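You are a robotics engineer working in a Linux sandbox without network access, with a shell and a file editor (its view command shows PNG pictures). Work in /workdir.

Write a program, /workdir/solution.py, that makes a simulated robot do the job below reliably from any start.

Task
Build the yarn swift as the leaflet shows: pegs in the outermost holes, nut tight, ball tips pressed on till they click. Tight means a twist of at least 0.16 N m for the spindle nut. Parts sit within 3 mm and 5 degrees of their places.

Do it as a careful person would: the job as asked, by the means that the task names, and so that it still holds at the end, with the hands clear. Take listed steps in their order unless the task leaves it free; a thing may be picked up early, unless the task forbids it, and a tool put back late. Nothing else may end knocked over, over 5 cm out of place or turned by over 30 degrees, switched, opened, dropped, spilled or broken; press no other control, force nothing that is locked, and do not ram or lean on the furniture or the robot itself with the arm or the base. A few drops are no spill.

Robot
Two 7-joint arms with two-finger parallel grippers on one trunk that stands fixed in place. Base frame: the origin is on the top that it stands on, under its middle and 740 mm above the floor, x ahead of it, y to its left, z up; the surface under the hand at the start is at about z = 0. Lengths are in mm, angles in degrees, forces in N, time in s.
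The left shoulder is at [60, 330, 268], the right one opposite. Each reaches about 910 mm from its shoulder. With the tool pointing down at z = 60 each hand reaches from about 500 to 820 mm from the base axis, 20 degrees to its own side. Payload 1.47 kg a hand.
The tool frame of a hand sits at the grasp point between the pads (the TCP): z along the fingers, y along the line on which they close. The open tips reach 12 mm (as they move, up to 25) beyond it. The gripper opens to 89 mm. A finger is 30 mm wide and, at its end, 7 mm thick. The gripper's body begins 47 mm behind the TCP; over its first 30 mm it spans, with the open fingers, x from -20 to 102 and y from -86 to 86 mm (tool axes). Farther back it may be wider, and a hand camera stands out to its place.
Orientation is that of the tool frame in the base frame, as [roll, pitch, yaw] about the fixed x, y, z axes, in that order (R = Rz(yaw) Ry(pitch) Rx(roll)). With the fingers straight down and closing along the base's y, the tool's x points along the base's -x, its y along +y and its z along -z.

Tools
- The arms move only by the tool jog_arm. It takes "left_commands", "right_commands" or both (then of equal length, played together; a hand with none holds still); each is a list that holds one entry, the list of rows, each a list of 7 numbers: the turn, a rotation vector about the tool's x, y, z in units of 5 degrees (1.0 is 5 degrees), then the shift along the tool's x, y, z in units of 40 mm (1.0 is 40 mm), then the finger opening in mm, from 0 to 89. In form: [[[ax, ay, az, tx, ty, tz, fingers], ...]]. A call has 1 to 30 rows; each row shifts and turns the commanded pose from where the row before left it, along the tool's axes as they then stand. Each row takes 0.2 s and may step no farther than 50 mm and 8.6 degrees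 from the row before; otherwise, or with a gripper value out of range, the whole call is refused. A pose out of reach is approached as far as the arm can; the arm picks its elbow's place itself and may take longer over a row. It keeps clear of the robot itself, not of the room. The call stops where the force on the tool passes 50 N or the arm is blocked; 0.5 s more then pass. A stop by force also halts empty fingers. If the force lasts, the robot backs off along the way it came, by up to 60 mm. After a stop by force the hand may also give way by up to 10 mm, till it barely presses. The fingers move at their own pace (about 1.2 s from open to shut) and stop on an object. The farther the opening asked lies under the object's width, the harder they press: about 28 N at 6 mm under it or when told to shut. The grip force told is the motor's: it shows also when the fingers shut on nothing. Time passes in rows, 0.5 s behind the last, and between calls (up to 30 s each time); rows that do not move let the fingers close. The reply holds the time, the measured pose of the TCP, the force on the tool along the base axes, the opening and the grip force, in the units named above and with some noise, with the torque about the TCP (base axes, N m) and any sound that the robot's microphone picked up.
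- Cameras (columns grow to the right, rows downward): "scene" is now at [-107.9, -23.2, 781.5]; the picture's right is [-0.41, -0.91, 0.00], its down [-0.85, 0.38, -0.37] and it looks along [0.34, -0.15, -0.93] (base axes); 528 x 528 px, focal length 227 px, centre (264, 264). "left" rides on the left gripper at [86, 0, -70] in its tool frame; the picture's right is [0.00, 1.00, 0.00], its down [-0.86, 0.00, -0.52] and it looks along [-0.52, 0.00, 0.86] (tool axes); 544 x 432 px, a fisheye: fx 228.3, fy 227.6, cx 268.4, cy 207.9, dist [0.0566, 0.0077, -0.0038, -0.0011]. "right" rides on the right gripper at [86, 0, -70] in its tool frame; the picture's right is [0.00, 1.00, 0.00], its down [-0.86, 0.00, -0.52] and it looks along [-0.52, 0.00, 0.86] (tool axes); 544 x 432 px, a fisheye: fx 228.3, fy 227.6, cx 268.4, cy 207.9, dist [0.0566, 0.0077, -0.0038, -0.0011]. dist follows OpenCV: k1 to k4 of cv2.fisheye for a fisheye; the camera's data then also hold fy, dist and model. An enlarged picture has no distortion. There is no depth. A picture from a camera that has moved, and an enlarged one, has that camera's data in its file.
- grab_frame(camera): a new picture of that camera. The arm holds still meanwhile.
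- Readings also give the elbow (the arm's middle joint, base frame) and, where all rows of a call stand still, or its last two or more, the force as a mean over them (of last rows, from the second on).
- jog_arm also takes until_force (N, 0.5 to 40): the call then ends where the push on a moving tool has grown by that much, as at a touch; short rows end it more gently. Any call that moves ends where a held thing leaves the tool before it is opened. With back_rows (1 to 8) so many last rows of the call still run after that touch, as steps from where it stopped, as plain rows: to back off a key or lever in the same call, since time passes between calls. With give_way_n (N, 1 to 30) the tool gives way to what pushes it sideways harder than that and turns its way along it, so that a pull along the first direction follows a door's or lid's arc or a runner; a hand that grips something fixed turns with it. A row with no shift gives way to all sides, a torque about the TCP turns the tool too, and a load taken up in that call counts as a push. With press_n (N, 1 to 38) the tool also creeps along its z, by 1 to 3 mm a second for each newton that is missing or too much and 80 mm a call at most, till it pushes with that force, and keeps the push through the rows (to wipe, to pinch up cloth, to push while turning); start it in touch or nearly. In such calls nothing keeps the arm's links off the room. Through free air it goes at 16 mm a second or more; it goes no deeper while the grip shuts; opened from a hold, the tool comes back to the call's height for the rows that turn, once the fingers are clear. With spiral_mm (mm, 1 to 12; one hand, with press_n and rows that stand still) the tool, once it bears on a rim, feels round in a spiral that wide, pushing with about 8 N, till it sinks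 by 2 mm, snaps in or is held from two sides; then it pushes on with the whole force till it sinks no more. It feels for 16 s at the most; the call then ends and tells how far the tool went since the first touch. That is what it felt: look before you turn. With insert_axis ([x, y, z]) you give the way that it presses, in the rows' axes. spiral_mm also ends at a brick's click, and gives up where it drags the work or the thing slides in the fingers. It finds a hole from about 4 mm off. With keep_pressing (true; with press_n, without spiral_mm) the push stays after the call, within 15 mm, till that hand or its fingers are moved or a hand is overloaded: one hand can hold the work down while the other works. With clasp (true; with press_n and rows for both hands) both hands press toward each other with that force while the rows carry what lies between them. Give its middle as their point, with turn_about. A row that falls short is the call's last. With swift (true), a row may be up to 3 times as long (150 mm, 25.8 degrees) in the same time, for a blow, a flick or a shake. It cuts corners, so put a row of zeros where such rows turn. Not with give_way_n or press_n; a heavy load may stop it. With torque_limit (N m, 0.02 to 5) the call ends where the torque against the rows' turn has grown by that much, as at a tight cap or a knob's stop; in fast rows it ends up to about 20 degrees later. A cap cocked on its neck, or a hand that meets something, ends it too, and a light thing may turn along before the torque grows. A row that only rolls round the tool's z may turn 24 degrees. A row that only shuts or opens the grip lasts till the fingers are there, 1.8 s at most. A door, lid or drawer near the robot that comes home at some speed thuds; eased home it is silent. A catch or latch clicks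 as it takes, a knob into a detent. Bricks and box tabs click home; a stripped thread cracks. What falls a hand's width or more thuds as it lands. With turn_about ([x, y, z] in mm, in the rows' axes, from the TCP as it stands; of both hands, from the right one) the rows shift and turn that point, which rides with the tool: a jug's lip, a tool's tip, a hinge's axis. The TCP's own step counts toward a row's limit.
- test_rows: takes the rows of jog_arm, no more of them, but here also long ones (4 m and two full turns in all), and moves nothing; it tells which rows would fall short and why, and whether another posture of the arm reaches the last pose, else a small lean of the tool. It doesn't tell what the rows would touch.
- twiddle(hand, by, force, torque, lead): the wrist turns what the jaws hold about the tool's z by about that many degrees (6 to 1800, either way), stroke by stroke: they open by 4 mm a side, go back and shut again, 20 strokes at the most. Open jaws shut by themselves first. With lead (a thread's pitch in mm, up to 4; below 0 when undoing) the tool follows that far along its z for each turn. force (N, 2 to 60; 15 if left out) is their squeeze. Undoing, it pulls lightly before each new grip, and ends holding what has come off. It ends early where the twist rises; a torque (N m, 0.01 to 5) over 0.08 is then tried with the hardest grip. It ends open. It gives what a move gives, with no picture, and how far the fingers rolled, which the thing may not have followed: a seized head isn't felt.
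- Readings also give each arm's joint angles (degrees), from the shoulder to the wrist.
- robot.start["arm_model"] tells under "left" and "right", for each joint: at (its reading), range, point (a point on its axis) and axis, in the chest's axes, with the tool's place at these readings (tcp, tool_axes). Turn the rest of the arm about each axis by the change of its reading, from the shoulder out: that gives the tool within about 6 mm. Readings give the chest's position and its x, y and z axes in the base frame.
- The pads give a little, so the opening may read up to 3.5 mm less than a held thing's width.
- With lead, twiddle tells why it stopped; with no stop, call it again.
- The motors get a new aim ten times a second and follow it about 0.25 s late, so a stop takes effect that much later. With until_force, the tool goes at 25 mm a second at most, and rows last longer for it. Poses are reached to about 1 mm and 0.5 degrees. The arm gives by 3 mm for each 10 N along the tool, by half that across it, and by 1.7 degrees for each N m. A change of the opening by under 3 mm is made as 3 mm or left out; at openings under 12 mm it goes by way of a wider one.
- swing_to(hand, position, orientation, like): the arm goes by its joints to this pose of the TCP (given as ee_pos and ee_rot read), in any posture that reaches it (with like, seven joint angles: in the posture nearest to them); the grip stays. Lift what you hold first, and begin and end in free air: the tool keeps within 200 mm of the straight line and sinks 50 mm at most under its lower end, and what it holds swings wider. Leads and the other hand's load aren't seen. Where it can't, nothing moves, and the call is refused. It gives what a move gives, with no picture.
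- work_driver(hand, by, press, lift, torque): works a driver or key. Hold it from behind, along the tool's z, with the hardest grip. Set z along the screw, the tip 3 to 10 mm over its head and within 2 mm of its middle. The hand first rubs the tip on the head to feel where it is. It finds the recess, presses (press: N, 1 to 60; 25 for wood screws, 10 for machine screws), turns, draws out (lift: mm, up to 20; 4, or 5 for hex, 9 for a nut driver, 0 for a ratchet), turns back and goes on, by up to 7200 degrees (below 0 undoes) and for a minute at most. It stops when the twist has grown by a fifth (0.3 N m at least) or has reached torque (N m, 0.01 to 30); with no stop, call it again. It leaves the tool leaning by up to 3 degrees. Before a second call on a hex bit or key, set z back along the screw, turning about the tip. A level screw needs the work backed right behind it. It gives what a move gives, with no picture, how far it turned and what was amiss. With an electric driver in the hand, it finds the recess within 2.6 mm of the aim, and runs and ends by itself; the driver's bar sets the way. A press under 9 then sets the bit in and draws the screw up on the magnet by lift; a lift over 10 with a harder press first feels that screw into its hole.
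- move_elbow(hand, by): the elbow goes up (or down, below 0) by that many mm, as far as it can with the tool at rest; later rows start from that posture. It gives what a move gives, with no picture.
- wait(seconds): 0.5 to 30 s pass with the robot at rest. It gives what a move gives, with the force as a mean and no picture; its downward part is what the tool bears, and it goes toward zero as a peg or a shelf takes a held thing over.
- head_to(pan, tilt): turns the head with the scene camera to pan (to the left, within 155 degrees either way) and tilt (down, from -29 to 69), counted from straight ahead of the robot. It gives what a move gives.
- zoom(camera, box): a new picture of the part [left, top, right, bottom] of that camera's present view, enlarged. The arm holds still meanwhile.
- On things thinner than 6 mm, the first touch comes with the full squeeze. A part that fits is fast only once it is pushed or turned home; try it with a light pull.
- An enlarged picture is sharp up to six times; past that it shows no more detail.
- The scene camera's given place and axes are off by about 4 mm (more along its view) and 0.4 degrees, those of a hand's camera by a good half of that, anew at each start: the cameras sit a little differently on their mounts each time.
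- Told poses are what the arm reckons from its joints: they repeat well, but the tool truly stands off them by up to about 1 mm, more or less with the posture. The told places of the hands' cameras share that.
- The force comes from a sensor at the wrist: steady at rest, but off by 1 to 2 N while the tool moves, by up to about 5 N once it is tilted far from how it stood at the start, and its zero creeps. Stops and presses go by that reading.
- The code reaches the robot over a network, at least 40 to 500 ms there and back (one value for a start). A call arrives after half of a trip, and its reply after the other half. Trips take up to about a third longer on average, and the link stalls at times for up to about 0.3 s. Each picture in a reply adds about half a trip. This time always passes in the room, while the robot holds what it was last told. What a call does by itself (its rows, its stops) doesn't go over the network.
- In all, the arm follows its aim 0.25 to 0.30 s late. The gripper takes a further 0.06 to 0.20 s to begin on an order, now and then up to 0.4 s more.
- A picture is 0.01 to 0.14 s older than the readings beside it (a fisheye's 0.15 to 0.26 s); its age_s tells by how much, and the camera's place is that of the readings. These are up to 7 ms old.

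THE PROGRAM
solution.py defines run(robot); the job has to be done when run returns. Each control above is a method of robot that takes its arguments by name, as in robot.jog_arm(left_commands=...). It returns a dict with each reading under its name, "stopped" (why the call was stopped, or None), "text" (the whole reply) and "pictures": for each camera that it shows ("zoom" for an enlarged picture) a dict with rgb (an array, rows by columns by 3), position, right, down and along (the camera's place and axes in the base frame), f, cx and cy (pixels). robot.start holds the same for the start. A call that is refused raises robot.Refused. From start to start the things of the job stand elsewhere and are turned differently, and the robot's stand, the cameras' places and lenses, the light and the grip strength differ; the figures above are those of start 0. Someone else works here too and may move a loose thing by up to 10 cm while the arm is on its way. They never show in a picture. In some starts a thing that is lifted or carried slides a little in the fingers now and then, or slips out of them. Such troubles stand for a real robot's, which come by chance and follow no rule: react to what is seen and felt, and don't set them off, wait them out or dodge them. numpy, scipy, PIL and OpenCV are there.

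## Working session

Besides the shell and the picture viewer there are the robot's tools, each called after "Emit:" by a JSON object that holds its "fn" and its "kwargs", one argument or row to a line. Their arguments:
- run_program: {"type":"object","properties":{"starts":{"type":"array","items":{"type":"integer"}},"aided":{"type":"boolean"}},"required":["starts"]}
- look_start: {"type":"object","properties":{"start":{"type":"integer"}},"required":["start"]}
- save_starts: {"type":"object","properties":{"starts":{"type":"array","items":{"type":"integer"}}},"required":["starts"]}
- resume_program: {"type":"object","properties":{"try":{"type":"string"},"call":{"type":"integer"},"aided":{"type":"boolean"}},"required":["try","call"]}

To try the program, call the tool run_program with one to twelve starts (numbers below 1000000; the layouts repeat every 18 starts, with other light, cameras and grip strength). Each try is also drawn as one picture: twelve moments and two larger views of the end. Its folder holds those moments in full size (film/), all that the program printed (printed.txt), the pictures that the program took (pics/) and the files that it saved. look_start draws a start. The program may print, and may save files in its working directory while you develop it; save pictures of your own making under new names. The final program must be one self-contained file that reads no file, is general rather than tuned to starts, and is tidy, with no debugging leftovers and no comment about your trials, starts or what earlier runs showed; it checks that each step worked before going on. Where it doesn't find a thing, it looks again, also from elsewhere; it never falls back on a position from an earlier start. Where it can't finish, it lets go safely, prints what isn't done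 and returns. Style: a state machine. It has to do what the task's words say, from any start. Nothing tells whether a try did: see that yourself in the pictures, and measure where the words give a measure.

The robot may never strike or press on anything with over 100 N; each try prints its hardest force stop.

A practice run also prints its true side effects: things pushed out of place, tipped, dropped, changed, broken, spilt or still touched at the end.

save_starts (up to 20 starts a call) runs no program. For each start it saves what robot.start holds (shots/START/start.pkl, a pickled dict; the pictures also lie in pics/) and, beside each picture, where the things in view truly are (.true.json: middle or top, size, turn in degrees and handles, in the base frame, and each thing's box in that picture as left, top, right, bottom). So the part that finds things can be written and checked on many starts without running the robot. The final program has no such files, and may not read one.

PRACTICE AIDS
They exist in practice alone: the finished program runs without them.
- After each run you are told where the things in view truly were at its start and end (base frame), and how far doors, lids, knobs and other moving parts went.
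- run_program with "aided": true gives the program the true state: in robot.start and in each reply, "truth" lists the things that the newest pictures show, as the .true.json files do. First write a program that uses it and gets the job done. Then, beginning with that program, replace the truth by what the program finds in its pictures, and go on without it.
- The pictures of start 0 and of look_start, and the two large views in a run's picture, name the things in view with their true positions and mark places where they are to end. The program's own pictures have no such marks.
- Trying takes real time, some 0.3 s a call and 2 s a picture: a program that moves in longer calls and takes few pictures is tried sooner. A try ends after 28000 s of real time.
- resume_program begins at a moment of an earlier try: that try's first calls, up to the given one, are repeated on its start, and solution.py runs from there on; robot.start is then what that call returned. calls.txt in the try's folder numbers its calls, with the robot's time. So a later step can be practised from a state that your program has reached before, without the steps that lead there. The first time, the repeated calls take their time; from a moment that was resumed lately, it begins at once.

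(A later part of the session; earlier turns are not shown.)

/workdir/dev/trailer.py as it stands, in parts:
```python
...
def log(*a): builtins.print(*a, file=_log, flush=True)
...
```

```bash
cd /workdir; cat > dev/pushes.sh <<'E'
#!/bin/bash
# one line for each push
awk '/^STATE (push_in|press_home)/{printf "\n%s c%s b%s %s:",$2,$4,$6,$7} /push F/{printf " %s/%s%s",$3,$5,($NF=="rock"?"r":"")} /heard:/{printf " <%s>",$NF} /^TROUBLE/{printf " !!"} /fit .*measure_(load|seat)/&&/sup/{last=$0}' /workdir/runs/$1/log.txt; echo
E
chmod +x dev/pushes.sh; for s in 31 24 30 34; do echo "=== $s"; dev/pushes.sh 033_start$s; done
```

```text
=== 31
 !!
push_in c315 b8 peg: 0.9/15.8 5.4/14.2 7.9/13.8 8.2/13.4r 9.1/13.5 10.5/13.2 10.6/13.0r 11.4/12.9 12.4/12.6 12.1/12.6r !!
push_in c337 b8 peg: 1.0/15.1 4.3/13.2 6.4/12.8 8.5/12.5 7.9/12.4r 9.6/12.5 10.9/12.4 11.4/12.0r 10.7/11.8 12.0/11.9 12.6/11.9r !!
push_in c358 b8 peg: 0.3/15.0 4.4/13.3 6.8/12.9 9.0/12.4 9.5/12.3r 10.3/12.2 10.4/12.1r 10.5/12.2 11.5/12.2 13.7/12.1 13.9/12.0r !!
push_in c379 b8 peg: 0.8/15.1 4.1/13.4 7.2/12.7 7.9/12.4r 8.4/12.4 9.7/12.3 11.2/12.2 11.8/12.3r 12.8/12.0 13.2/11.8r !!
push_in c401 b8 peg: 0.6/15.5 4.5/13.4 7.1/12.9 8.1/12.7r 8.6/12.5 9.9/12.6 11.2/12.2 11.6/12.0r 12.4/11.9 12.2/11.9r !!
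push_in c421 b8 peg: 0.9/15.4 3.9/13.1 7.7/12.9 8.1/12.2r 9.1/12.2 10.2/12.0 11.1/12.0r 11.7/12.1 12.4/12.0 12.7/11.8r !!
push_in c441 b8 peg: 0.3/15.1 4.1/13.3 6.9/12.9 9.0/12.5 9.4/12.0r 10.2/12.0 9.6/11.7r 11.0/11.8 12.2/11.6 12.6/11.8r !!
=== 24

push_in c252 b8 peg: 0.4/15.4 4.7/13.8 7.0/13.6 6.8/13.2r 8.6/13.2 10.2/13.0 11.5/13.2r 12.3/12.8 11.7/12.1r 12.2/12.3 !!
push_in c274 b8 peg: 0.5/15.1 3.4/12.9 6.0/12.5 7.5/12.1 7.6/11.9r 9.2/11.8 10.6/11.9 11.8/11.8r 12.9/11.7 13.0/11.5r !!
push_in c296 b8 peg: 0.4/15.5 3.5/13.1 6.2/12.3 8.0/12.2 7.7/11.8r 9.1/11.8 10.5/11.8 11.0/11.6r 12.7/11.7 12.6/11.5r !!
push_in c320 b8 peg: 0.3/14.5 3.7/12.6 6.3/12.2 8.0/11.9 8.1/11.8r 8.8/11.7 9.9/11.9 11.3/11.6 11.4/11.4r 12.0/11.5 12.6/11.1r !!
push_in c345 b8 peg: 0.6/14.5 2.7/11.7 4.0/10.0 5.6/9.0 5.6/8.6 6.1/7.8 6.8/7.0 7.0/6.5 8.4/5.6 8.9/4.8 9.9/4.2 10.3/3.2 9.8/1.9 9.7/1.3 10.0/-0.1
press_home c364 b8 peg: 0.5/4.5 2.7/1.8 5.6/1.2 7.6/0.8 9.7/-0.7 10.6/-3.1 13.0/-3.2 16.2/-3.5 17.9/-3.8 19.7/-3.8
push_in c404 b9 peg: 1.0/15.4 5.7/14.3 8.7/13.7 10.4/13.2r 10.5/13.0r 10.8/12.9 12.8/13.3 13.4/13.1r !!
push_in c422 b9 peg: 0.7/15.0 4.9/13.6 7.7/13.1 8.5/12.6r 9.6/12.5 11.1/12.5 11.6/12.2r 13.1/12.2 13.5/12.1r !!
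push_in c445 b9 peg: 0.8/15.3 3.3/12.2 6.9/11.6 9.1/11.4 8.8/11.1r 10.4/10.9 11.8/10.9 13.3/10.8
press_home c457 b9 peg: <thud> 0.2/4.6 0.2/0.0 -0.1/-2.4 0.1/-4.8 0.2/-7.0 0.1/-7.3r 0.2/-7.5r 0.0/-7.5r !! !! !! !! !!
=== 30
 !!
push_in c293 b8 peg: 0.9/14.5 3.4/12.2 4.7/10.5 5.3/9.3 5.7/8.3 6.0/7.9 6.2/7.3 6.4/6.0 6.0/4.8 5.8/4.5 6.0/3.8 6.1/2.4 6.1/1.6 6.3/1.0 6.1/-0.4
press_home c316 b8 peg: 0.0/3.7 0.4/0.1 2.2/-1.3 5.2/-2.2 7.7/-2.8 10.8/-2.6 13.8/-3.1 16.8/-3.1 18.8/-3.2
push_in c356 b9 peg: 1.4/15.1 6.0/14.0 9.8/13.9 10.8/13.3r 10.9/13.1r 12.7/13.1 12.7/12.4r !!
push_in c375 b9 peg: 0.8/15.1 5.1/13.4 8.4/13.0 8.9/12.6r 10.3/12.4 10.7/12.0r 12.2/12.1 7.3/7.1r 6.9/7.1 9.5/6.2 10.8/5.2 11.0/4.1 11.6/3.3 11.8/2.5 11.7/1.3 12.4/0.8
press_home c395 b9 peg: 0.4/4.7 3.9/2.3 7.7/2.2 11.0/1.5 11.7/-1.3 13.6/-1.9 16.5/-2.2 18.6/-3.1
push_in c432 b10 peg: 3.6/16.6 6.7/14.3 8.3/13.5 6.7/12.4r 9.2/13.0 10.5/12.6 9.9/11.4r 11.4/11.7 13.0/11.8 12.4/10.9r
press_home c450 b10 peg: <thud> 0.1/3.8 0.1/-0.6 0.2/-3.6 0.1/-5.6 0.2/-7.9 0.1/-8.1r 0.2/-8.5r 0.3/-8.3r !!
press_home c473 b10 peg: 0.0/4.0 -0.2/-0.8 0.0/-3.1 0.2/-5.5 0.1/-8.3 -0.2/-8.4r 0.0/-7.6r -0.1/-7.9r !!
press_home c496 b10 peg: 0.1/3.5 0.2/-0.8 -0.2/-2.9 0.0/-5.5 -0.1/-8.5 0.0/-8.5r -0.2/-8.7r 0.0/-8.4r !!
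press_home c519 b10 peg: 0.0/3.3 0.0/-1.3 0.1/-3.6 -0.1/-5.7 -0.1/-8.0 -0.1/-8.2r 0.0/-8.4r 0.2/-8.1r !! !! !! !!
=== 34
 !! !! !!
push_in c307 b8 peg: 0.3/15.0 2.6/11.6 3.4/8.4 4.3/6.8 4.0/4.3 3.9/2.8 3.9/1.4 4.0/-0.4
press_home c319 b8 peg: 0.0/3.8 0.9/0.1 2.6/-1.2 5.2/-1.7 7.1/-2.2 9.5/-2.4 12.5/-2.9 15.3/-3.2 17.1/-3.4 18.9/-3.6
push_in c357 b9 peg: 2.0/15.7 8.0/14.5 10.5/13.7r 10.4/13.3r 11.4/12.8 12.0/12.8 12.5/12.7r !!
push_in c374 b9 peg: 0.4/14.6 3.7/11.4 5.4/9.7 5.9/8.9 6.5/8.1 7.3/7.5 8.4/6.4 9.0/5.1 8.9/3.8 9.0/3.2 8.8/2.7 9.0/1.7 8.8/0.1 8.9/-0.9
press_home c392 b9 peg: !!
press_home c405 b9 peg: !!
press_home c418 b9 peg: !!
press_home c431 b9 peg: !!
press_home c444 b9 peg: !!
press_home c455 b9 peg: !!
```

```bash
cd /workdir && for s in 20 19 22 23 28 29 35; do echo "=== $s"; dev/pushes.sh 033_start$s; done
```

```text
=== 20

push_in c257 b8 peg: 0.4/15.1 2.9/11.6 3.9/9.6 4.9/8.1 4.5/7.0 4.8/6.1 4.8/4.2 4.9/2.6 5.0/1.2 4.9/0.5 5.5/-0.7
press_home c274 b8 peg: 0.1/4.4 0.4/0.7 1.8/-0.7 4.5/-1.2 7.3/-1.6 9.8/-2.0 13.4/-2.0 16.5/-1.9 18.2/-2.3
push_in c314 b9 peg: 0.5/15.2 2.0/11.6 3.3/9.3 4.5/8.1 4.8/6.1 5.0/5.1 4.7/3.7 4.6/2.1 4.6/1.1 4.7/-0.5
press_home c328 b9 peg: 0.3/4.6 1.0/0.6 2.4/-1.1 4.2/-1.8 7.3/-2.0 11.1/-2.0 14.4/-2.3 18.2/-2.5
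push_in c364 b10 peg: 1.0/14.9 2.2/10.8 3.7/8.7 4.2/6.3 3.8/4.7 3.9/2.9 3.9/1.2 3.8/-0.9
press_home c380 b10 peg: -0.3/4.0 0.3/0.4 1.9/-1.2 3.9/-2.6 6.2/-3.3 8.1/-3.8 10.9/-4.2 13.5/-4.7 15.8/-4.5 17.6/-4.7 19.4/-4.4
push_in c422 b11 peg: 0.2/14.9 2.1/11.5 3.4/8.8 4.7/7.1 5.0/5.4 5.1/4.8 5.1/3.4 5.1/2.6 5.2/1.6 5.2/0.4 4.9/-1.0
press_home c437 b11 peg: 0.2/4.4 1.2/0.6 2.7/-1.2 4.8/-2.2 7.5/-2.8 10.2/-3.5 12.7/-4.1 16.4/-4.2 18.4/-4.9
push_in c474 b12 ball: 0.7/11.5 1.6/8.7 2.6/8.2 3.6/7.2 4.7/6.8
press_home c483 b12 ball: 0.8/7.8 3.6/6.4 5.2/4.3 7.2/3.7 9.5/3.0 11.8/2.0 13.8/1.2 <snap> 13.6/-2.8
push_in c521 b13 ball: 0.4/12.2 1.6/9.1 2.6/8.1 3.5/7.4 4.3/7.0 5.4/6.4
press_home c535 b13 ball: <thud> 0.0/8.3 0.0/3.7 -0.1/1.1 0.4/-1.3 0.2/-3.2 0.3/-6.0 0.1/-6.1r 0.2/-5.9r 1.1/-8.2 0.1/-8.5r !! !!
push_in c578 b13 ball: 0.9/12.6 2.8/10.1 4.5/10.0 4.3/9.3r 5.3/9.2 5.6/9.0r !!
push_in c598 b13 ball: 0.6/12.3 3.4/10.3 5.5/9.8 4.7/9.1r 4.4/9.1r 5.7/9.1 !!
push_in c638 b13 ball: 1.0/12.4 3.0/10.1 4.9/9.9 4.7/9.3r 4.1/9.1r 5.2/9.0 !!
push_in c656 b13 ball: 0.6/12.7 2.3/9.8 4.2/9.5 4.6/9.3r 4.7/9.4r !!
push_in c689 b13 ball: 0.3/12.3 3.3/9.4 4.8/8.9 4.6/8.5r 4.5/8.4r
press_home c698 b13 ball: <thud> -0.2/7.8 0.1/3.0 0.0/0.6 0.0/-2.6 -0.2/-4.8 0.4/-6.3 0.1/-6.9r 0.4/-6.4r 0.3/-6.7r !!
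=== 19
 !! <one> !!
push_in c324 b8 peg: 0.4/14.4 2.5/10.8 4.1/9.5 5.1/8.0 4.6/6.1 4.5/5.6 4.7/4.2 4.7/3.2 4.9/1.6 4.7/-0.2
press_home c340 b8 peg: -0.3/4.2 1.0/0.5 2.7/-0.7 4.8/-1.5 6.6/-2.4 9.9/-2.5 12.6/-2.7 15.4/-2.9 18.4/-3.2
push_in c377 b9 peg: 1.7/14.7 5.3/13.0 6.9/11.4 8.0/10.9 8.4/9.8 9.6/9.1 10.3/8.5 10.5/8.1 11.4/7.2 11.8/6.1 11.9/5.2 11.9/4.6 12.2/3.1
press_home c396 b9 peg: 0.4/3.9 3.7/1.6 6.9/1.0 10.6/0.8 11.8/-2.3 13.1/-3.3 15.6/-3.9 18.1/-4.2
push_in c439 b10 peg: 1.3/15.4 2.7/10.8 3.7/9.3 4.3/7.1 4.8/6.6 4.8/4.6 4.7/3.3 4.4/2.1 4.6/1.0 4.5/-0.4
press_home c457 b10 peg: -0.1/4.4 1.0/0.7 2.9/-1.1 4.2/-2.3 6.2/-3.2 8.5/-3.8 11.6/-4.2 14.7/-4.2 16.5/-4.5 18.2/-4.6
push_in c498 b11 peg: 2.8/16.0 5.2/13.3 6.6/12.3 7.5/11.5 7.1/11.1r 7.8/10.5 8.9/9.8 9.7/9.4 10.3/8.7 11.3/7.9 11.9/6.8 11.6/6.1 11.8/5.3 11.7/4.4 11.8/3.0 11.7/2.3 11.5/1.1 11.8/0.3 12.2/-0.4
press_home c521 b11 peg: 0.2/4.2 1.6/0.3 3.2/-1.2 5.1/-1.9 7.5/-2.7 10.2/-3.3 13.2/-3.8 17.2/-4.1 18.7/-4.7
push_in c556 b12 ball: 0.3/12.0 1.4/9.0 2.5/8.5 3.5/7.1 4.2/6.8 5.0/6.4
press_home c570 b12 ball: 0.9/8.1 4.8/6.2 6.4/4.1 8.1/3.5 11.0/3.0 13.8/2.2 16.6/1.7 17.5/1.3 18.4/1.2 <snap> 14.9/-3.1r
push_in c612 b13 ball: 0.0/11.9 1.7/7.9 2.8/7.2 3.2/6.6 4.0/5.9 4.1/4.2 4.5/4.1
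press_home c625 b13 ball: 0.4/8.2 3.1/5.2 5.2/4.5 8.0/3.2 10.3/2.4 13.0/1.5 <snap> 12.9/-2.6
push_in c660 b14 ball: 0.4/12.6 1.5/9.4 2.6/8.2 2.9/7.0 3.3/6.2 4.2/6.1 4.9/5.4
press_home c675 b14 ball: 0.4/9.1 3.0/6.5 4.5/5.2 5.9/3.6 7.8/2.3 9.7/1.3 11.6/0.3 14.3/-0.3 <snap> 13.4/-4.3
push_in c715 b15 ball: 0.4/12.5 1.1/9.0 2.3/8.0 3.3/6.8 3.9/6.1 4.6/5.9
press_home c725 b15 ball: 0.6/9.3 3.0/6.6 5.3/5.2 7.4/4.0 8.6/1.9 11.7/1.1 13.6/-0.3 16.4/-0.5 18.2/-1.0 <snap> 14.8/-5.1r
=== 22

push_in c255 b8 peg: 0.3/15.2 2.1/12.0 3.5/9.4 4.2/7.8 5.0/6.6 5.1/5.2 4.7/4.9 5.1/3.8 5.0/2.0 4.8/0.9 5.0/-0.0
press_home c270 b8 peg: 0.2/4.2 1.0/0.2 3.4/-0.8 5.4/-2.2 7.3/-2.6 10.1/-2.8 12.9/-2.9 16.0/-3.0 18.2/-3.4
push_in c310 b9 peg: 1.1/14.6 4.6/12.4 6.4/10.7 7.3/10.2 8.6/9.0 9.6/8.7 10.3/7.3 10.7/6.5 11.3/5.6 11.3/4.4 11.4/3.6 11.2/2.4 11.0/1.6 11.3/1.5 11.2/-0.3
press_home c333 b9 peg: 0.5/3.8 2.2/0.6 4.6/-0.0 7.6/-0.9 11.1/-1.5 13.6/-2.5 17.2/-2.7 19.3/-2.9
push_in c372 b10 peg: 0.6/14.4 2.9/11.8 4.2/10.1 5.1/9.0 5.8/8.2 6.6/7.7 7.1/6.4 8.0/5.5 8.7/4.8 9.0/4.3 9.8/3.9 10.5/2.9 10.4/2.1 10.6/1.2 10.5/0.5 10.6/-0.6
press_home c392 b10 peg: 0.9/4.4 3.3/2.1 5.0/1.0 7.6/0.1 10.1/-0.6 10.8/-4.1 12.4/-4.4 15.1/-4.4 17.8/-5.1 19.4/-5.0
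push_in c437 b11 peg: 1.3/14.6 4.5/11.8 5.9/10.5 6.5/9.6 7.0/9.4 8.2/7.8 8.5/7.3 9.5/6.3 9.9/5.7 10.6/5.4 11.7/4.5 11.7/3.7 11.5/1.6 11.3/1.5 11.9/1.0 11.8/-0.8
press_home c459 b11 peg: 0.7/4.0 3.3/0.7 5.5/-0.6 8.1/-1.4 11.0/-1.9 12.7/-3.9 15.7/-3.9 17.8/-3.8 20.7/-4.1
push_in c499 b12 ball: 0.5/12.5 1.8/9.2 2.2/8.6 3.1/7.8 3.9/7.3 5.0/6.8
press_home c513 b12 ball: 0.6/9.6 3.3/6.4 4.5/4.8 6.1/4.2 8.2/2.9 10.2/2.3 <snap> 9.6/-1.5
push_in c551 b13 ball: 0.5/12.5 1.5/8.6 2.4/7.6 3.1/6.7 3.8/6.5 5.3/5.9
press_home c565 b13 ball: 0.6/8.6 3.4/6.5 5.2/4.8 7.9/3.9 10.4/2.9 13.2/2.1 <snap> 12.5/-1.7
push_in c598 b14 ball: 0.6/11.9 2.2/9.1 3.1/8.6 3.9/7.9 4.5/7.4
press_home c609 b14 ball: 1.7/8.7 4.2/5.9 6.1/4.5 7.9/4.0 8.9/1.9 10.9/1.4 13.9/0.5 15.5/-0.4 17.2/-0.6 18.9/-0.9 18.4/-1.2r 20.8/-1.4 <snap> 20.7/-5.2
push_in c654 b15 ball: 0.4/12.1 2.2/9.0 2.8/8.1 3.2/7.4 3.8/6.7 5.1/6.3
press_home c664 b15 ball: 1.3/9.4 4.2/6.7 6.1/5.8 7.5/3.4 9.2/2.3 11.5/1.2 14.6/0.3 <snap> 13.7/-3.9
=== 23

push_in c266 b8 peg: 0.4/14.5 2.4/11.4 4.2/9.4 5.3/7.8 4.9/6.7 5.5/6.1 5.1/4.3 5.2/3.6 5.3/2.8 5.3/1.7 6.1/1.6 6.6/0.5 5.9/-1.3
press_home c287 b8 peg: 0.3/4.5 1.2/0.3 2.8/-1.3 5.0/-2.1 7.0/-2.6 10.4/-3.0 13.6/-3.4 17.3/-3.4 18.7/-3.5
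push_in c330 b9 peg: 1.0/15.0 3.9/12.3 4.9/10.3 5.2/9.4 5.6/8.5 6.6/7.9 6.6/7.0 7.1/6.3 6.5/3.5 6.7/2.0 6.7/0.3 7.8/-0.6
press_home c350 b9 peg: 0.4/5.0 0.6/0.1 2.3/-1.4 3.9/-1.9 6.6/-2.3 11.1/-2.2 14.5/-2.3 17.6/-2.8 19.2/-3.2
push_in c388 b10 peg: 1.1/15.0 3.7/12.5 4.9/10.6 5.3/9.5 5.7/9.4 5.8/8.2 6.4/7.9 7.2/6.8 7.8/6.0 9.0/5.1 9.2/4.1 9.3/3.0 9.2/2.3 9.0/1.7 9.0/0.9 9.2/-0.2
press_home c412 b10 peg: -0.2/4.7 1.7/1.2 3.4/-0.0 5.6/-1.2 7.2/-2.0 8.7/-3.5 10.6/-4.4 13.4/-4.8 16.1/-5.0 17.6/-5.1 19.1/-5.0
push_in c450 b11 peg: 0.4/14.6 3.1/11.9 5.0/10.3 5.9/9.3 6.2/8.7 7.1/8.3 7.9/6.9 8.7/6.8 9.3/5.8 10.2/5.5 11.0/4.7 11.8/4.1 12.2/2.9
press_home c467 b11 peg: 1.9/6.2 5.6/3.9 8.5/2.8 12.0/2.0 11.8/-0.8 14.4/-1.0 17.1/-1.6 19.1/-1.7
push_in c507 b12 ball: 0.3/11.5 1.7/8.6 2.5/7.7 3.4/7.0 4.0/6.5 4.3/5.9 5.3/5.5
press_home c520 b12 ball: 0.6/9.3 3.6/6.4 5.3/4.1 7.1/3.3 8.9/2.7 10.9/1.8 14.4/1.3 <snap> 13.2/-3.2
push_in c558 b13 ball: 0.4/12.7 1.8/8.8 2.3/7.8 3.4/7.4 3.6/6.3 4.4/5.6 5.1/5.0
press_home c573 b13 ball: 0.5/8.4 2.7/5.2 4.9/4.7 7.4/3.2 7.8/-0.0 <snap> 8.6/-1.5
push_in c609 b14 ball: 0.1/12.5 1.9/9.1 2.6/8.1 2.7/7.1 3.4/6.6 3.7/6.1 4.5/5.5
press_home c622 b14 ball: 1.2/9.0 3.2/6.3 5.5/4.9 6.5/2.8 8.8/2.1 10.7/1.2 12.7/0.4 14.6/-0.6 <snap> 13.5/-4.3
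push_in c658 b15 ball: 0.9/12.7 2.2/10.1 3.4/8.8 4.1/8.6 4.0/7.2r 4.1/7.3 4.7/6.7
press_home c669 b15 ball: 1.4/9.7 3.6/6.6 6.7/6.2 8.9/4.8 11.3/3.7 13.1/2.4 <snap> 9.4/-4.0
=== 28

push_in c277 b8 peg: 2.3/16.3 2.8/11.2 3.7/9.7 4.1/7.7 4.0/6.2 3.7/3.6 3.0/1.8 4.0/0.4 5.6/-0.1
press_home c292 b8 peg: 0.5/4.5 1.1/0.5 2.3/-1.1 4.4/-2.0 6.8/-2.7 10.6/-1.9 13.6/-2.6 16.7/-2.7 18.7/-2.7
push_in c330 b9 peg: -0.1/14.2 3.2/12.4 5.2/11.1 6.4/9.9 6.7/9.5 7.6/8.9 9.0/8.3 9.7/7.7 9.9/7.3 11.0/6.6 11.7/5.6 11.4/4.1 11.8/3.8 11.7/2.3 11.4/1.5 11.4/0.8 11.3/-0.3
press_home c351 b9 peg: -0.1/4.3 1.9/0.8 4.5/-0.1 7.4/-0.3 11.3/-0.8 12.3/-3.1 15.2/-3.2 17.6/-3.6 19.6/-3.5
push_in c389 b10 peg: 1.2/14.9 3.8/11.7 4.6/9.8 5.2/9.1 5.4/8.0 5.8/7.2 6.5/6.9 6.8/5.9 7.0/5.5 6.8/3.6 6.6/2.1 6.6/0.5 6.9/-2.0
press_home c406 b10 peg: 0.4/4.0 1.6/0.2 3.4/-1.3 4.9/-2.0 6.8/-3.0 9.5/-3.1 12.0/-3.8 14.9/-3.9 17.4/-3.9 18.9/-4.4
push_in c448 b11 peg: 0.2/14.6 2.2/11.3 4.1/9.7 5.1/8.1 5.9/7.7 7.0/6.9 7.7/5.9 8.7/4.8 9.4/4.1 9.6/3.4 9.6/1.8 9.4/0.9 9.4/-0.3
press_home c467 b11 peg: 0.6/4.7 2.9/2.2 5.5/0.9 8.2/0.0 9.5/-2.3 10.9/-3.8 13.6/-4.2 17.1/-4.8 18.8/-4.8
push_in c504 b12 ball: 0.8/11.9 1.5/9.0 2.6/8.2 3.2/7.8 3.9/7.1 4.7/6.9
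press_home c514 b12 ball: 0.5/8.9 2.7/6.6 4.9/5.8 7.3/4.6 8.9/3.8 11.5/3.2 13.8/2.2 16.3/2.2 <snap> 14.6/-2.1
push_in c552 b13 ball: -0.2/11.6 1.7/8.0 2.6/7.1 3.3/6.3 3.7/5.8 4.9/5.6
press_home c562 b13 ball: 0.6/8.4 3.8/6.6 6.3/5.5 8.2/3.7 10.2/2.7 13.2/2.2 15.4/1.6 17.1/1.0 <snap> 15.1/-3.1
push_in c602 b14 ball: 0.6/12.2 1.5/8.0 1.9/7.4 2.1/6.6 3.0/5.9 3.9/5.4 3.9/4.0 4.2/4.0 4.7/3.4
press_home c615 b14 ball: 0.5/7.8 2.6/4.5 4.1/3.3 6.0/2.2 7.9/0.7 8.6/-1.7 <snap> 9.2/-3.6
push_in c652 b15 ball: 0.7/12.3 2.1/9.2 2.8/8.1 3.6/7.5 4.4/6.7 5.0/6.5
press_home c662 b15 ball: 0.5/9.3 2.8/6.2 5.6/4.8 7.6/3.6 9.3/1.8 11.5/0.8 14.4/-0.2 16.8/-0.7 17.9/-1.1 19.3/-1.2 <snap> 16.5/-5.1r
=== 29
 !!
push_in c293 b8 peg: 0.5/14.2 3.0/12.8 3.8/9.9 4.7/8.7 5.8/7.8 6.1/7.5 6.6/6.3 7.2/6.2 7.8/4.3 7.6/3.1 7.6/1.5 7.7/0.7 7.8/-1.0
press_home c312 b8 peg: 0.0/4.1 1.1/0.2 3.3/-1.1 6.4/-1.5 7.8/-3.1 10.5/-3.1 13.5/-3.5 16.4/-3.4 18.4/-3.5
push_in c351 b9 peg: 0.5/14.6 3.7/12.8 5.2/10.7 6.5/10.2 7.0/9.3 7.7/8.5 8.4/7.9 9.0/6.9 9.7/6.7 9.9/5.0 10.0/4.1 9.5/2.2 9.6/1.2 9.6/0.1 9.7/-1.5
press_home c370 b9 peg: 0.1/4.5 0.8/0.9 1.7/-1.6 4.3/-2.3 7.2/-2.2 10.2/-2.6 14.4/-3.1 18.2/-3.1
push_in c411 b10 peg: 1.4/15.2 2.6/11.1 3.7/8.8 4.3/6.5 4.5/5.1 4.1/3.1 4.4/1.8 4.5/0.4 4.3/-0.7
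press_home c426 b10 peg: 0.0/4.8 0.8/0.7 2.3/-1.2 3.9/-2.0 6.0/-2.9 9.1/-3.4 12.1/-3.8 14.8/-3.9 17.4/-4.3 18.5/-4.4
push_in c465 b11 peg: 1.4/14.6 3.4/11.2 3.9/9.0 4.8/7.5 5.3/6.4 5.6/5.0 5.3/3.8 5.7/3.4 5.5/2.4 5.8/1.9 5.9/0.2 5.7/-0.6
press_home c485 b11 peg: 0.3/3.9 1.8/0.6 3.3/-1.4 5.5/-2.4 7.0/-3.7 10.1/-4.2 13.5/-4.6 17.0/-4.5 19.2/-4.9
push_in c525 b12 ball: 0.1/11.2 1.5/8.7 2.7/7.8 4.0/6.9 4.7/6.7
press_home c534 b12 ball: 0.4/8.1 4.2/6.3 6.4/5.2 8.0/3.8 10.1/2.9 13.0/2.3 15.2/1.3 16.9/1.4 17.8/0.8 19.2/0.4 <snap> 15.8/-3.8r
push_in c576 b13 ball: 0.6/12.2 1.4/8.2 2.2/7.9 3.2/7.3 4.0/6.4 5.0/6.2
press_home c586 b13 ball: 0.4/9.2 3.2/6.5 4.6/4.7 7.5/3.8 9.8/3.0 12.6/2.4 15.6/1.4 <snap> 14.5/-2.7
push_in c624 b14 ball: 0.3/13.1 1.9/8.7 2.5/7.2 2.9/6.1 3.1/5.7 3.8/4.6 3.8/4.2 4.5/3.4
press_home c638 b14 ball: -0.2/8.6 1.5/5.6 3.5/4.5 5.2/3.2 7.2/2.1 8.6/0.9 <snap> 8.3/-3.4
push_in c679 b15 ball: 0.7/12.1 1.4/9.0 2.2/7.8 2.7/6.2 3.1/6.0 3.8/5.3 3.9/3.5 4.6/3.4
press_home c695 b15 ball: 0.6/8.1 2.6/5.2 4.6/3.2 6.4/2.0 8.3/0.6 <snap> 7.7/-3.1
=== 35
 !! !! !! !!
push_in c397 b8 peg: 0.3/14.8 3.5/12.3 5.0/10.9 5.7/10.2 6.6/9.5 7.1/8.6 8.1/8.4 8.7/7.1 9.3/6.6 9.7/6.4 10.1/5.2 10.3/4.2 10.1/3.2 9.4/1.6 10.2/0.6 9.7/-0.9
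press_home c421 b8 peg: 0.2/3.6 2.3/-0.1 4.6/-0.9 7.2/-1.2 9.9/-2.5 12.3/-2.9 14.6/-3.2 17.1/-3.4 18.6/-3.4
push_in c461 b9 peg: 1.1/16.0 5.9/14.6 7.9/13.4 4.8/10.1r 5.8/9.9 7.1/8.1 7.5/6.1 8.7/5.4 9.0/4.2 9.1/3.2 8.2/1.3 8.6/1.2 8.1/-0.7
press_home c480 b9 peg: 0.2/5.7 0.8/0.9 1.3/-0.6 4.2/-1.5 7.0/-2.0 11.6/-1.9 15.9/-1.9 18.5/-2.2
push_in c517 b10 peg: 1.4/15.3 3.2/11.0 4.2/9.1 5.1/8.3 5.8/7.2 6.1/6.4 6.6/5.6 6.5/5.2 6.5/4.7 6.3/2.8 6.5/2.2 6.1/0.5 6.2/-0.1
press_home c534 b10 peg: 0.3/3.9 2.1/0.5 3.4/-0.8 5.4/-2.0 6.8/-4.0 8.8/-4.4 11.5/-4.6 14.4/-4.8 17.1/-5.0 19.0/-4.7
push_in c575 b11 peg: 1.0/15.7 3.3/12.8 4.6/11.0 4.7/9.1 5.5/8.7 6.3/7.7 6.8/7.2 7.6/6.5 8.2/5.0 8.3/4.5 8.3/3.6 8.4/2.5 8.6/1.6 8.2/0.4 8.5/-0.5
press_home c598 b11 peg: 0.6/6.0 2.5/2.1 3.9/0.2 5.8/-0.6 8.3/-1.3 9.7/-3.3 12.9/-3.6 16.6/-3.7 19.3/-3.8
push_in c634 b12 ball: 0.9/12.1 2.0/9.3 2.8/8.4 3.4/7.8 4.4/7.5 5.7/7.1
press_home c648 b12 ball: 1.4/8.2 4.4/6.0 6.7/5.4 8.6/3.4 10.7/2.6 13.0/2.1 15.4/1.7 17.3/1.2 19.0/1.0 <snap> 15.3/-3.4r
push_in c688 b13 ball: 0.2/12.1 1.3/9.3 2.2/8.1 3.0/7.8 4.7/7.3
press_home c699 b13 ball: 0.3/10.0 3.3/7.4 6.3/6.3 8.0/4.1 10.8/3.9 13.8/3.0 17.2/2.7 18.3/1.8 18.0/1.1r <snap> 16.5/-2.5
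push_in c743 b14 ball: 0.4/11.9 1.7/9.3 2.1/8.0 2.7/7.1 3.3/6.8 3.9/6.1 4.5/5.9
press_home c758 b14 ball: 1.2/9.6 3.0/6.0 4.9/5.0 6.8/4.0 7.8/1.9 9.7/1.5 11.9/0.3 14.5/0.0 17.0/-0.0 18.5/-0.5 <snap> 15.3/-5.0r
push_in c802 b15 ball: 0.4/12.6 2.3/9.8 3.0/8.6 3.3/7.7 3.7/7.3 4.9/7.0
press_home c812 b15 ball: 0.7/9.7 3.3/7.0 5.6/5.6 7.0/3.4 9.4/2.5 11.1/1.5 13.7/0.7 16.5/0.1 <snap> 15.1/-3.9
```

```bash
cd /workdir && ls && wc -l src/* && cat src/00_head.py src/10_parts.py
```

```text
dev
pics
runs
shots
solution.py
src
start0
tmp
  111 src/00_head.py
  140 src/10_parts.py
  303 src/20_vision.py
  236 src/30_arms.py
  220 src/40_room.py
  185 src/50_plan.py
  505 src/60_job.py
 1700 total
"""Builds the yarn swift as its leaflet shows.

Lengths are in mm, angles in degrees, forces in N. A pose is a 4 x 4 matrix. A part's own frame
lies in the middle of its underside (a peg's under its collar), z up and x along a bar.
"""
import math
from collections import namedtuple
from contextlib import suppress
from copy import copy
from itertools import islice, product

import cv2
import numpy as np
from scipy.optimize import least_squares
from scipy.sparse.csgraph import dijkstra
from scipy.spatial.transform import Rotation as Rot


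class Trouble(Exception):
    """A step did not go as it should."""


# ---------------------------------------------------------------- geometry

UP = np.array([0., 0., 1.])


def norm(v):
    return np.linalg.norm(v, axis=-1)


def dot(a, b):
    return np.sum(a * b, -1)


def unit(v):
    return v / np.maximum(norm(v), 1e-9)[..., None]


def wrap(deg, period=360.):
    return (deg + period / 2) % period - period / 2


def flat(deg):
    """Level unit vector(s) at a heading."""
    a = np.radians(deg)
    return np.stack([np.cos(a), np.sin(a), np.zeros_like(a)], -1)


def heading_of(v):
    return np.degrees(np.arctan2(v[..., 1], v[..., 0]))


def frame(place=(0, 0, 0), axes=np.eye(3)):
    place, axes = np.asarray(place, float), np.asarray(axes, float)
    pose = np.zeros(np.broadcast_shapes(place.shape[:-1], axes.shape[:-2]) + (4, 4))
    pose[..., :3, :3], pose[..., :3, 3], pose[..., 3, 3] = axes, place, 1
    return pose


def upright(place, yaw=0.):
    ahead = flat(np.asarray(yaw, float))
    return frame(place, np.stack([ahead, np.cross(UP, ahead), UP + 0 * ahead], -1))


def downward(place, heading, lean=0.):
    """Tool pose: fingers down, the camera toward heading, the wrist leaning that way by lean."""
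    heading, lean = np.broadcast_arrays(np.asarray(heading, float), np.radians(lean))
    ahead, c, s = flat(heading), np.cos(lean)[..., None], np.sin(lean)[..., None]
    return frame(place, np.stack([ahead * c - UP * s, flat(heading - 90), -UP * c - ahead * s], -1))


def nudge(six):
    """Pose from a shift and a rotation vector."""
    return frame(six[:3], Rot.from_rotvec(six[3:], degrees=True).as_matrix())


def shifted(pose, by):
    return frame(pose[..., :3, 3] + by, pose[..., :3, :3])


def raised(pose, by):
    return shifted(pose, UP * by)


def carry(pose, points):
    return np.asarray(points, float) @ pose[:3, :3].T + pose[:3, 3]


def place_of(pose):
    return pose[..., :3, 3]


def yaw_of(pose):
    return heading_of(pose[..., :3, 0])


def tilt_of(pose):
    return math.degrees(math.acos(np.clip(pose[2, 2], -1, 1)))


def turn_between(a, b):
    return Rot.from_matrix(a[:3, :3].T @ b[:3, :3]).as_rotvec(degrees=True)


def between(a, b, share):
    turn = Rot.from_rotvec(turn_between(a, b) * share, degrees=True).as_matrix()
    return frame(place_of(a) + (place_of(b) - place_of(a)) * share, a[:3, :3] @ turn)


inv = np.linalg.inv


# ---------------------------------------------------------------- shapes of the parts

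def ring(centre, radius):
    rim = flat(np.linspace(0, 360, int(np.clip(5 * radius, 24, 64)), endpoint=False))
    return np.asarray(centre, float) + radius * rim, np.cross(UP, rim)


def stretch(a, b, spacing=3.):
    a, b = np.asarray(a, float), np.asarray(b, float)
    count = max(2, int(norm(b - a) / spacing))
    shares = (np.arange(count)[:, None] + .5) / count
    return a + shares * (b - a), np.tile(unit(b - a), (count, 1))


class Drum(namedtuple('Drum', 'z0 r0 z1 r1 rims', defaults=('both',))):
    """A round solid about z; rims names the ends that show as edges."""

    def edges(self, eye):
        found = [ring((0, 0, z), r) for z, r, end in ((self.z0, self.r0, 'bottom'), (self.z1, self.r1, 'top'))
                 if self.rims in ('both', end)]
        grazing = (self.r0 + (self.r1 - self.r0) * (eye[2] - self.z0) / (self.z1 - self.z0)) / max(norm(eye[:2]), 1e-6)
        if abs(grazing) < .9 and self.z1 - self.z0 > 4:
            for side in flat(heading_of(eye) + np.array([1, -1]) * math.degrees(math.acos(grazing))):
                found.append(stretch(side * self.r0 + UP * self.z0, side * self.r1 + UP * self.z1, 2.))
        return found

    def holds(self, p):
        radius = np.interp(p[..., 2], (self.z0, self.z1), (self.r0, self.r1))
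        return (p[..., 2] > self.z0) & (p[..., 2] < self.z1) & (norm(p[..., :2]) < radius - .05)


class Globe(namedtuple('Globe', 'z radius')):
    """A ball, cut off at z = 0."""

    def edges(self, eye):
        view = eye - UP * self.z
        near = self.radius / norm(view)
        across = unit(np.cross(view, [.01, 1, 0]))
        axes = np.stack([across, np.cross(unit(view), across), unit(view)])
        points, tangents = ring((0, 0, self.radius * near), self.radius * math.sqrt(1 - near ** 2))
        points = points @ axes + UP * self.z
        return [(points[points[:, 2] > 0], (tangents @ axes)[points[:, 2] > 0])]

    def holds(self, p):
        return (p[..., 2] > 0) & (norm(p - UP * self.z) < self.radius - .3)


class Block(namedtuple('Block', 'x0 x1 width z0 z1')):
    """A stretch of a bar."""

    def edges(self, eye):
        half = self.width / 2
        found = [stretch((self.x0, y, z), (self.x1, y, z)) for y in (-half, half) for z in (self.z0, self.z1)]
        return found + [stretch((x, -half, self.z1), (x, half, self.z1), 1.5) for x in (self.x0, self.x1)]

    def holds(self, p):
        return ((p[..., 0] > self.x0) & (p[..., 0] < self.x1) & (abs(p[..., 1]) < self.width / 2)
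                & (p[..., 2] > self.z0) & (p[..., 2] < self.z1))


class Bore(namedtuple('Bore', 'x z radius')):
    """The mouth of a hole."""

    def edges(self, eye):
        return [ring((self.x, 0, self.z), self.radius)]

    def holds(self, p):
        return np.zeros(p.shape[:-1], bool)


class Notch(namedtuple('Notch', 'x width z')):
    """Two edges across a bar, x from its middle."""

    def edges(self, eye):
        return [stretch((x, 3 - self.width / 2, self.z), (x, self.width / 2 - 3, self.z), 1.5) for x in (-self.x, self.x)]

    def holds(self, p):
        return np.zeros(p.shape[:-1], bool)


def bar(length, width, height, notch_up, holes=()):
    """A bar with chamfered edges; its middle hole comes last."""
    end, face, notch, mouth = length / 2, width - .4, width / 2 + .3, width / 2 + 1.8
    holes = [Bore(side * x, height, 5.15) for x in holes for side in (-1, 1)]
    if not notch_up:
        return [Block(-end, end, face, 0, height), *holes, Bore(0, height, 5.15)]
    return [Block(-end, -mouth, face, 0, height), Block(mouth, end, face, 0, height), Notch(notch, width, height - 1.5),
            Block(-notch, notch, face, 0, height / 2), *holes, Bore(0, height / 2, 5.15)]


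def bored(height, side, face, hole):
    """The top of a turned part: its chamfer and its countersunk hole."""
    return [Drum(height - 1, side, height, face, 'top'), Bore(0, height, hole + 1), Bore(0, height - 1, hole)]


SPINDLE_TOP = 115.
SPINDLE = [Drum(95, 4.09, SPINDLE_TOP - 1.5, 4.09, 'none'), Drum(SPINDLE_TOP - 1.5, 4.09, SPINDLE_TOP, 3.05, 'top')]
PEG_TOP, PEG_SHOULDER, PEG_STEM = 102., 90.5, 18.
STUD = [Drum(PEG_SHOULDER, 4, PEG_TOP - 2, 4, 'none'), Drum(PEG_TOP - 2, 4, PEG_TOP, 2.9, 'top')]
PEG_HOLES = (120., 160., 200.)
PEG_RADIUS = PEG_HOLES[-1]
RACK_PLACES = (-84., -28., 28., 84.)

# The room that a thing takes: length, width, lowest and highest z. A round thing has no length.
Kind = namedtuple('Kind', 'patch length width bottom top solids')
KINDS = {
    'base': Kind('foot', 300, 40, 0, 22, bar(300, 40, 22, True)[:-1]),
    'foot': Kind('foot', 300, 40, 0, 22, bar(300, 40, 22, False)),
    'lower arm': Kind('arm', 440, 34, 0, 18, bar(440, 34, 18, True, PEG_HOLES)),
    'upper arm': Kind('arm', 440, 34, 0, 18, bar(440, 34, 18, False, PEG_HOLES)),
    'spacer': Kind('spacer', 0, 45, 0, 40, [Drum(0, 22, 12, 22, 'bottom'), Drum(12, 22, 39, 17.1, 'none')]
                   + bored(40, 17.1, 16.2, 4.5)),
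    'washer': Kind('washer', 0, 32, 0, 8, [Drum(0, 16, 7, 16)] + bored(8, 16, 15.55, 4.45)),
    'nut': Kind('nut', 0, 29, 0, 14, bored(14, 14.5, 14.1, 4.3)),
    'ball': Kind('ball', 0, 28, 0, 24, [Globe(11, 13.5), Drum(0, 10.5, 5, 12.4, 'bottom')]),
    'peg': Kind('peg', 0, 14, -PEG_STEM, PEG_TOP, [Drum(0, 14, 3.8, 14), Drum(6, 7, PEG_SHOULDER, 7, 'top'), *STUD]),
    'rack': Kind('rack', 232, 50, 0, 22, None),
    'leaflet': Kind('leaflet', 430, 10, 0, 263, None),
}
KIT = ('lower arm', 'upper arm', 'base', 'foot', 'leaflet', 'rack', 'spacer', 'nut', *['washer'] * 2, *['ball'] * 4)
# Bars that look alike from afar; the first has its notch up.
TWINS = {'arm': ('lower arm', 'upper arm'), 'foot': ('base', 'foot')}


class Part:
    """A thing of the kit. pose is None while it is missing; misses are the places where it was sought in vain."""

    def __init__(self, name, pose=None):
        self.name, self.pose, self.fitted, self.misses = name, pose, False, []

    @property
    def kind(self):
        return KINDS[self.name]

    def lose(self):
        if self.pose is not None:
            self.misses.append(self.pose)
        self.pose, self.fitted = None, False
```

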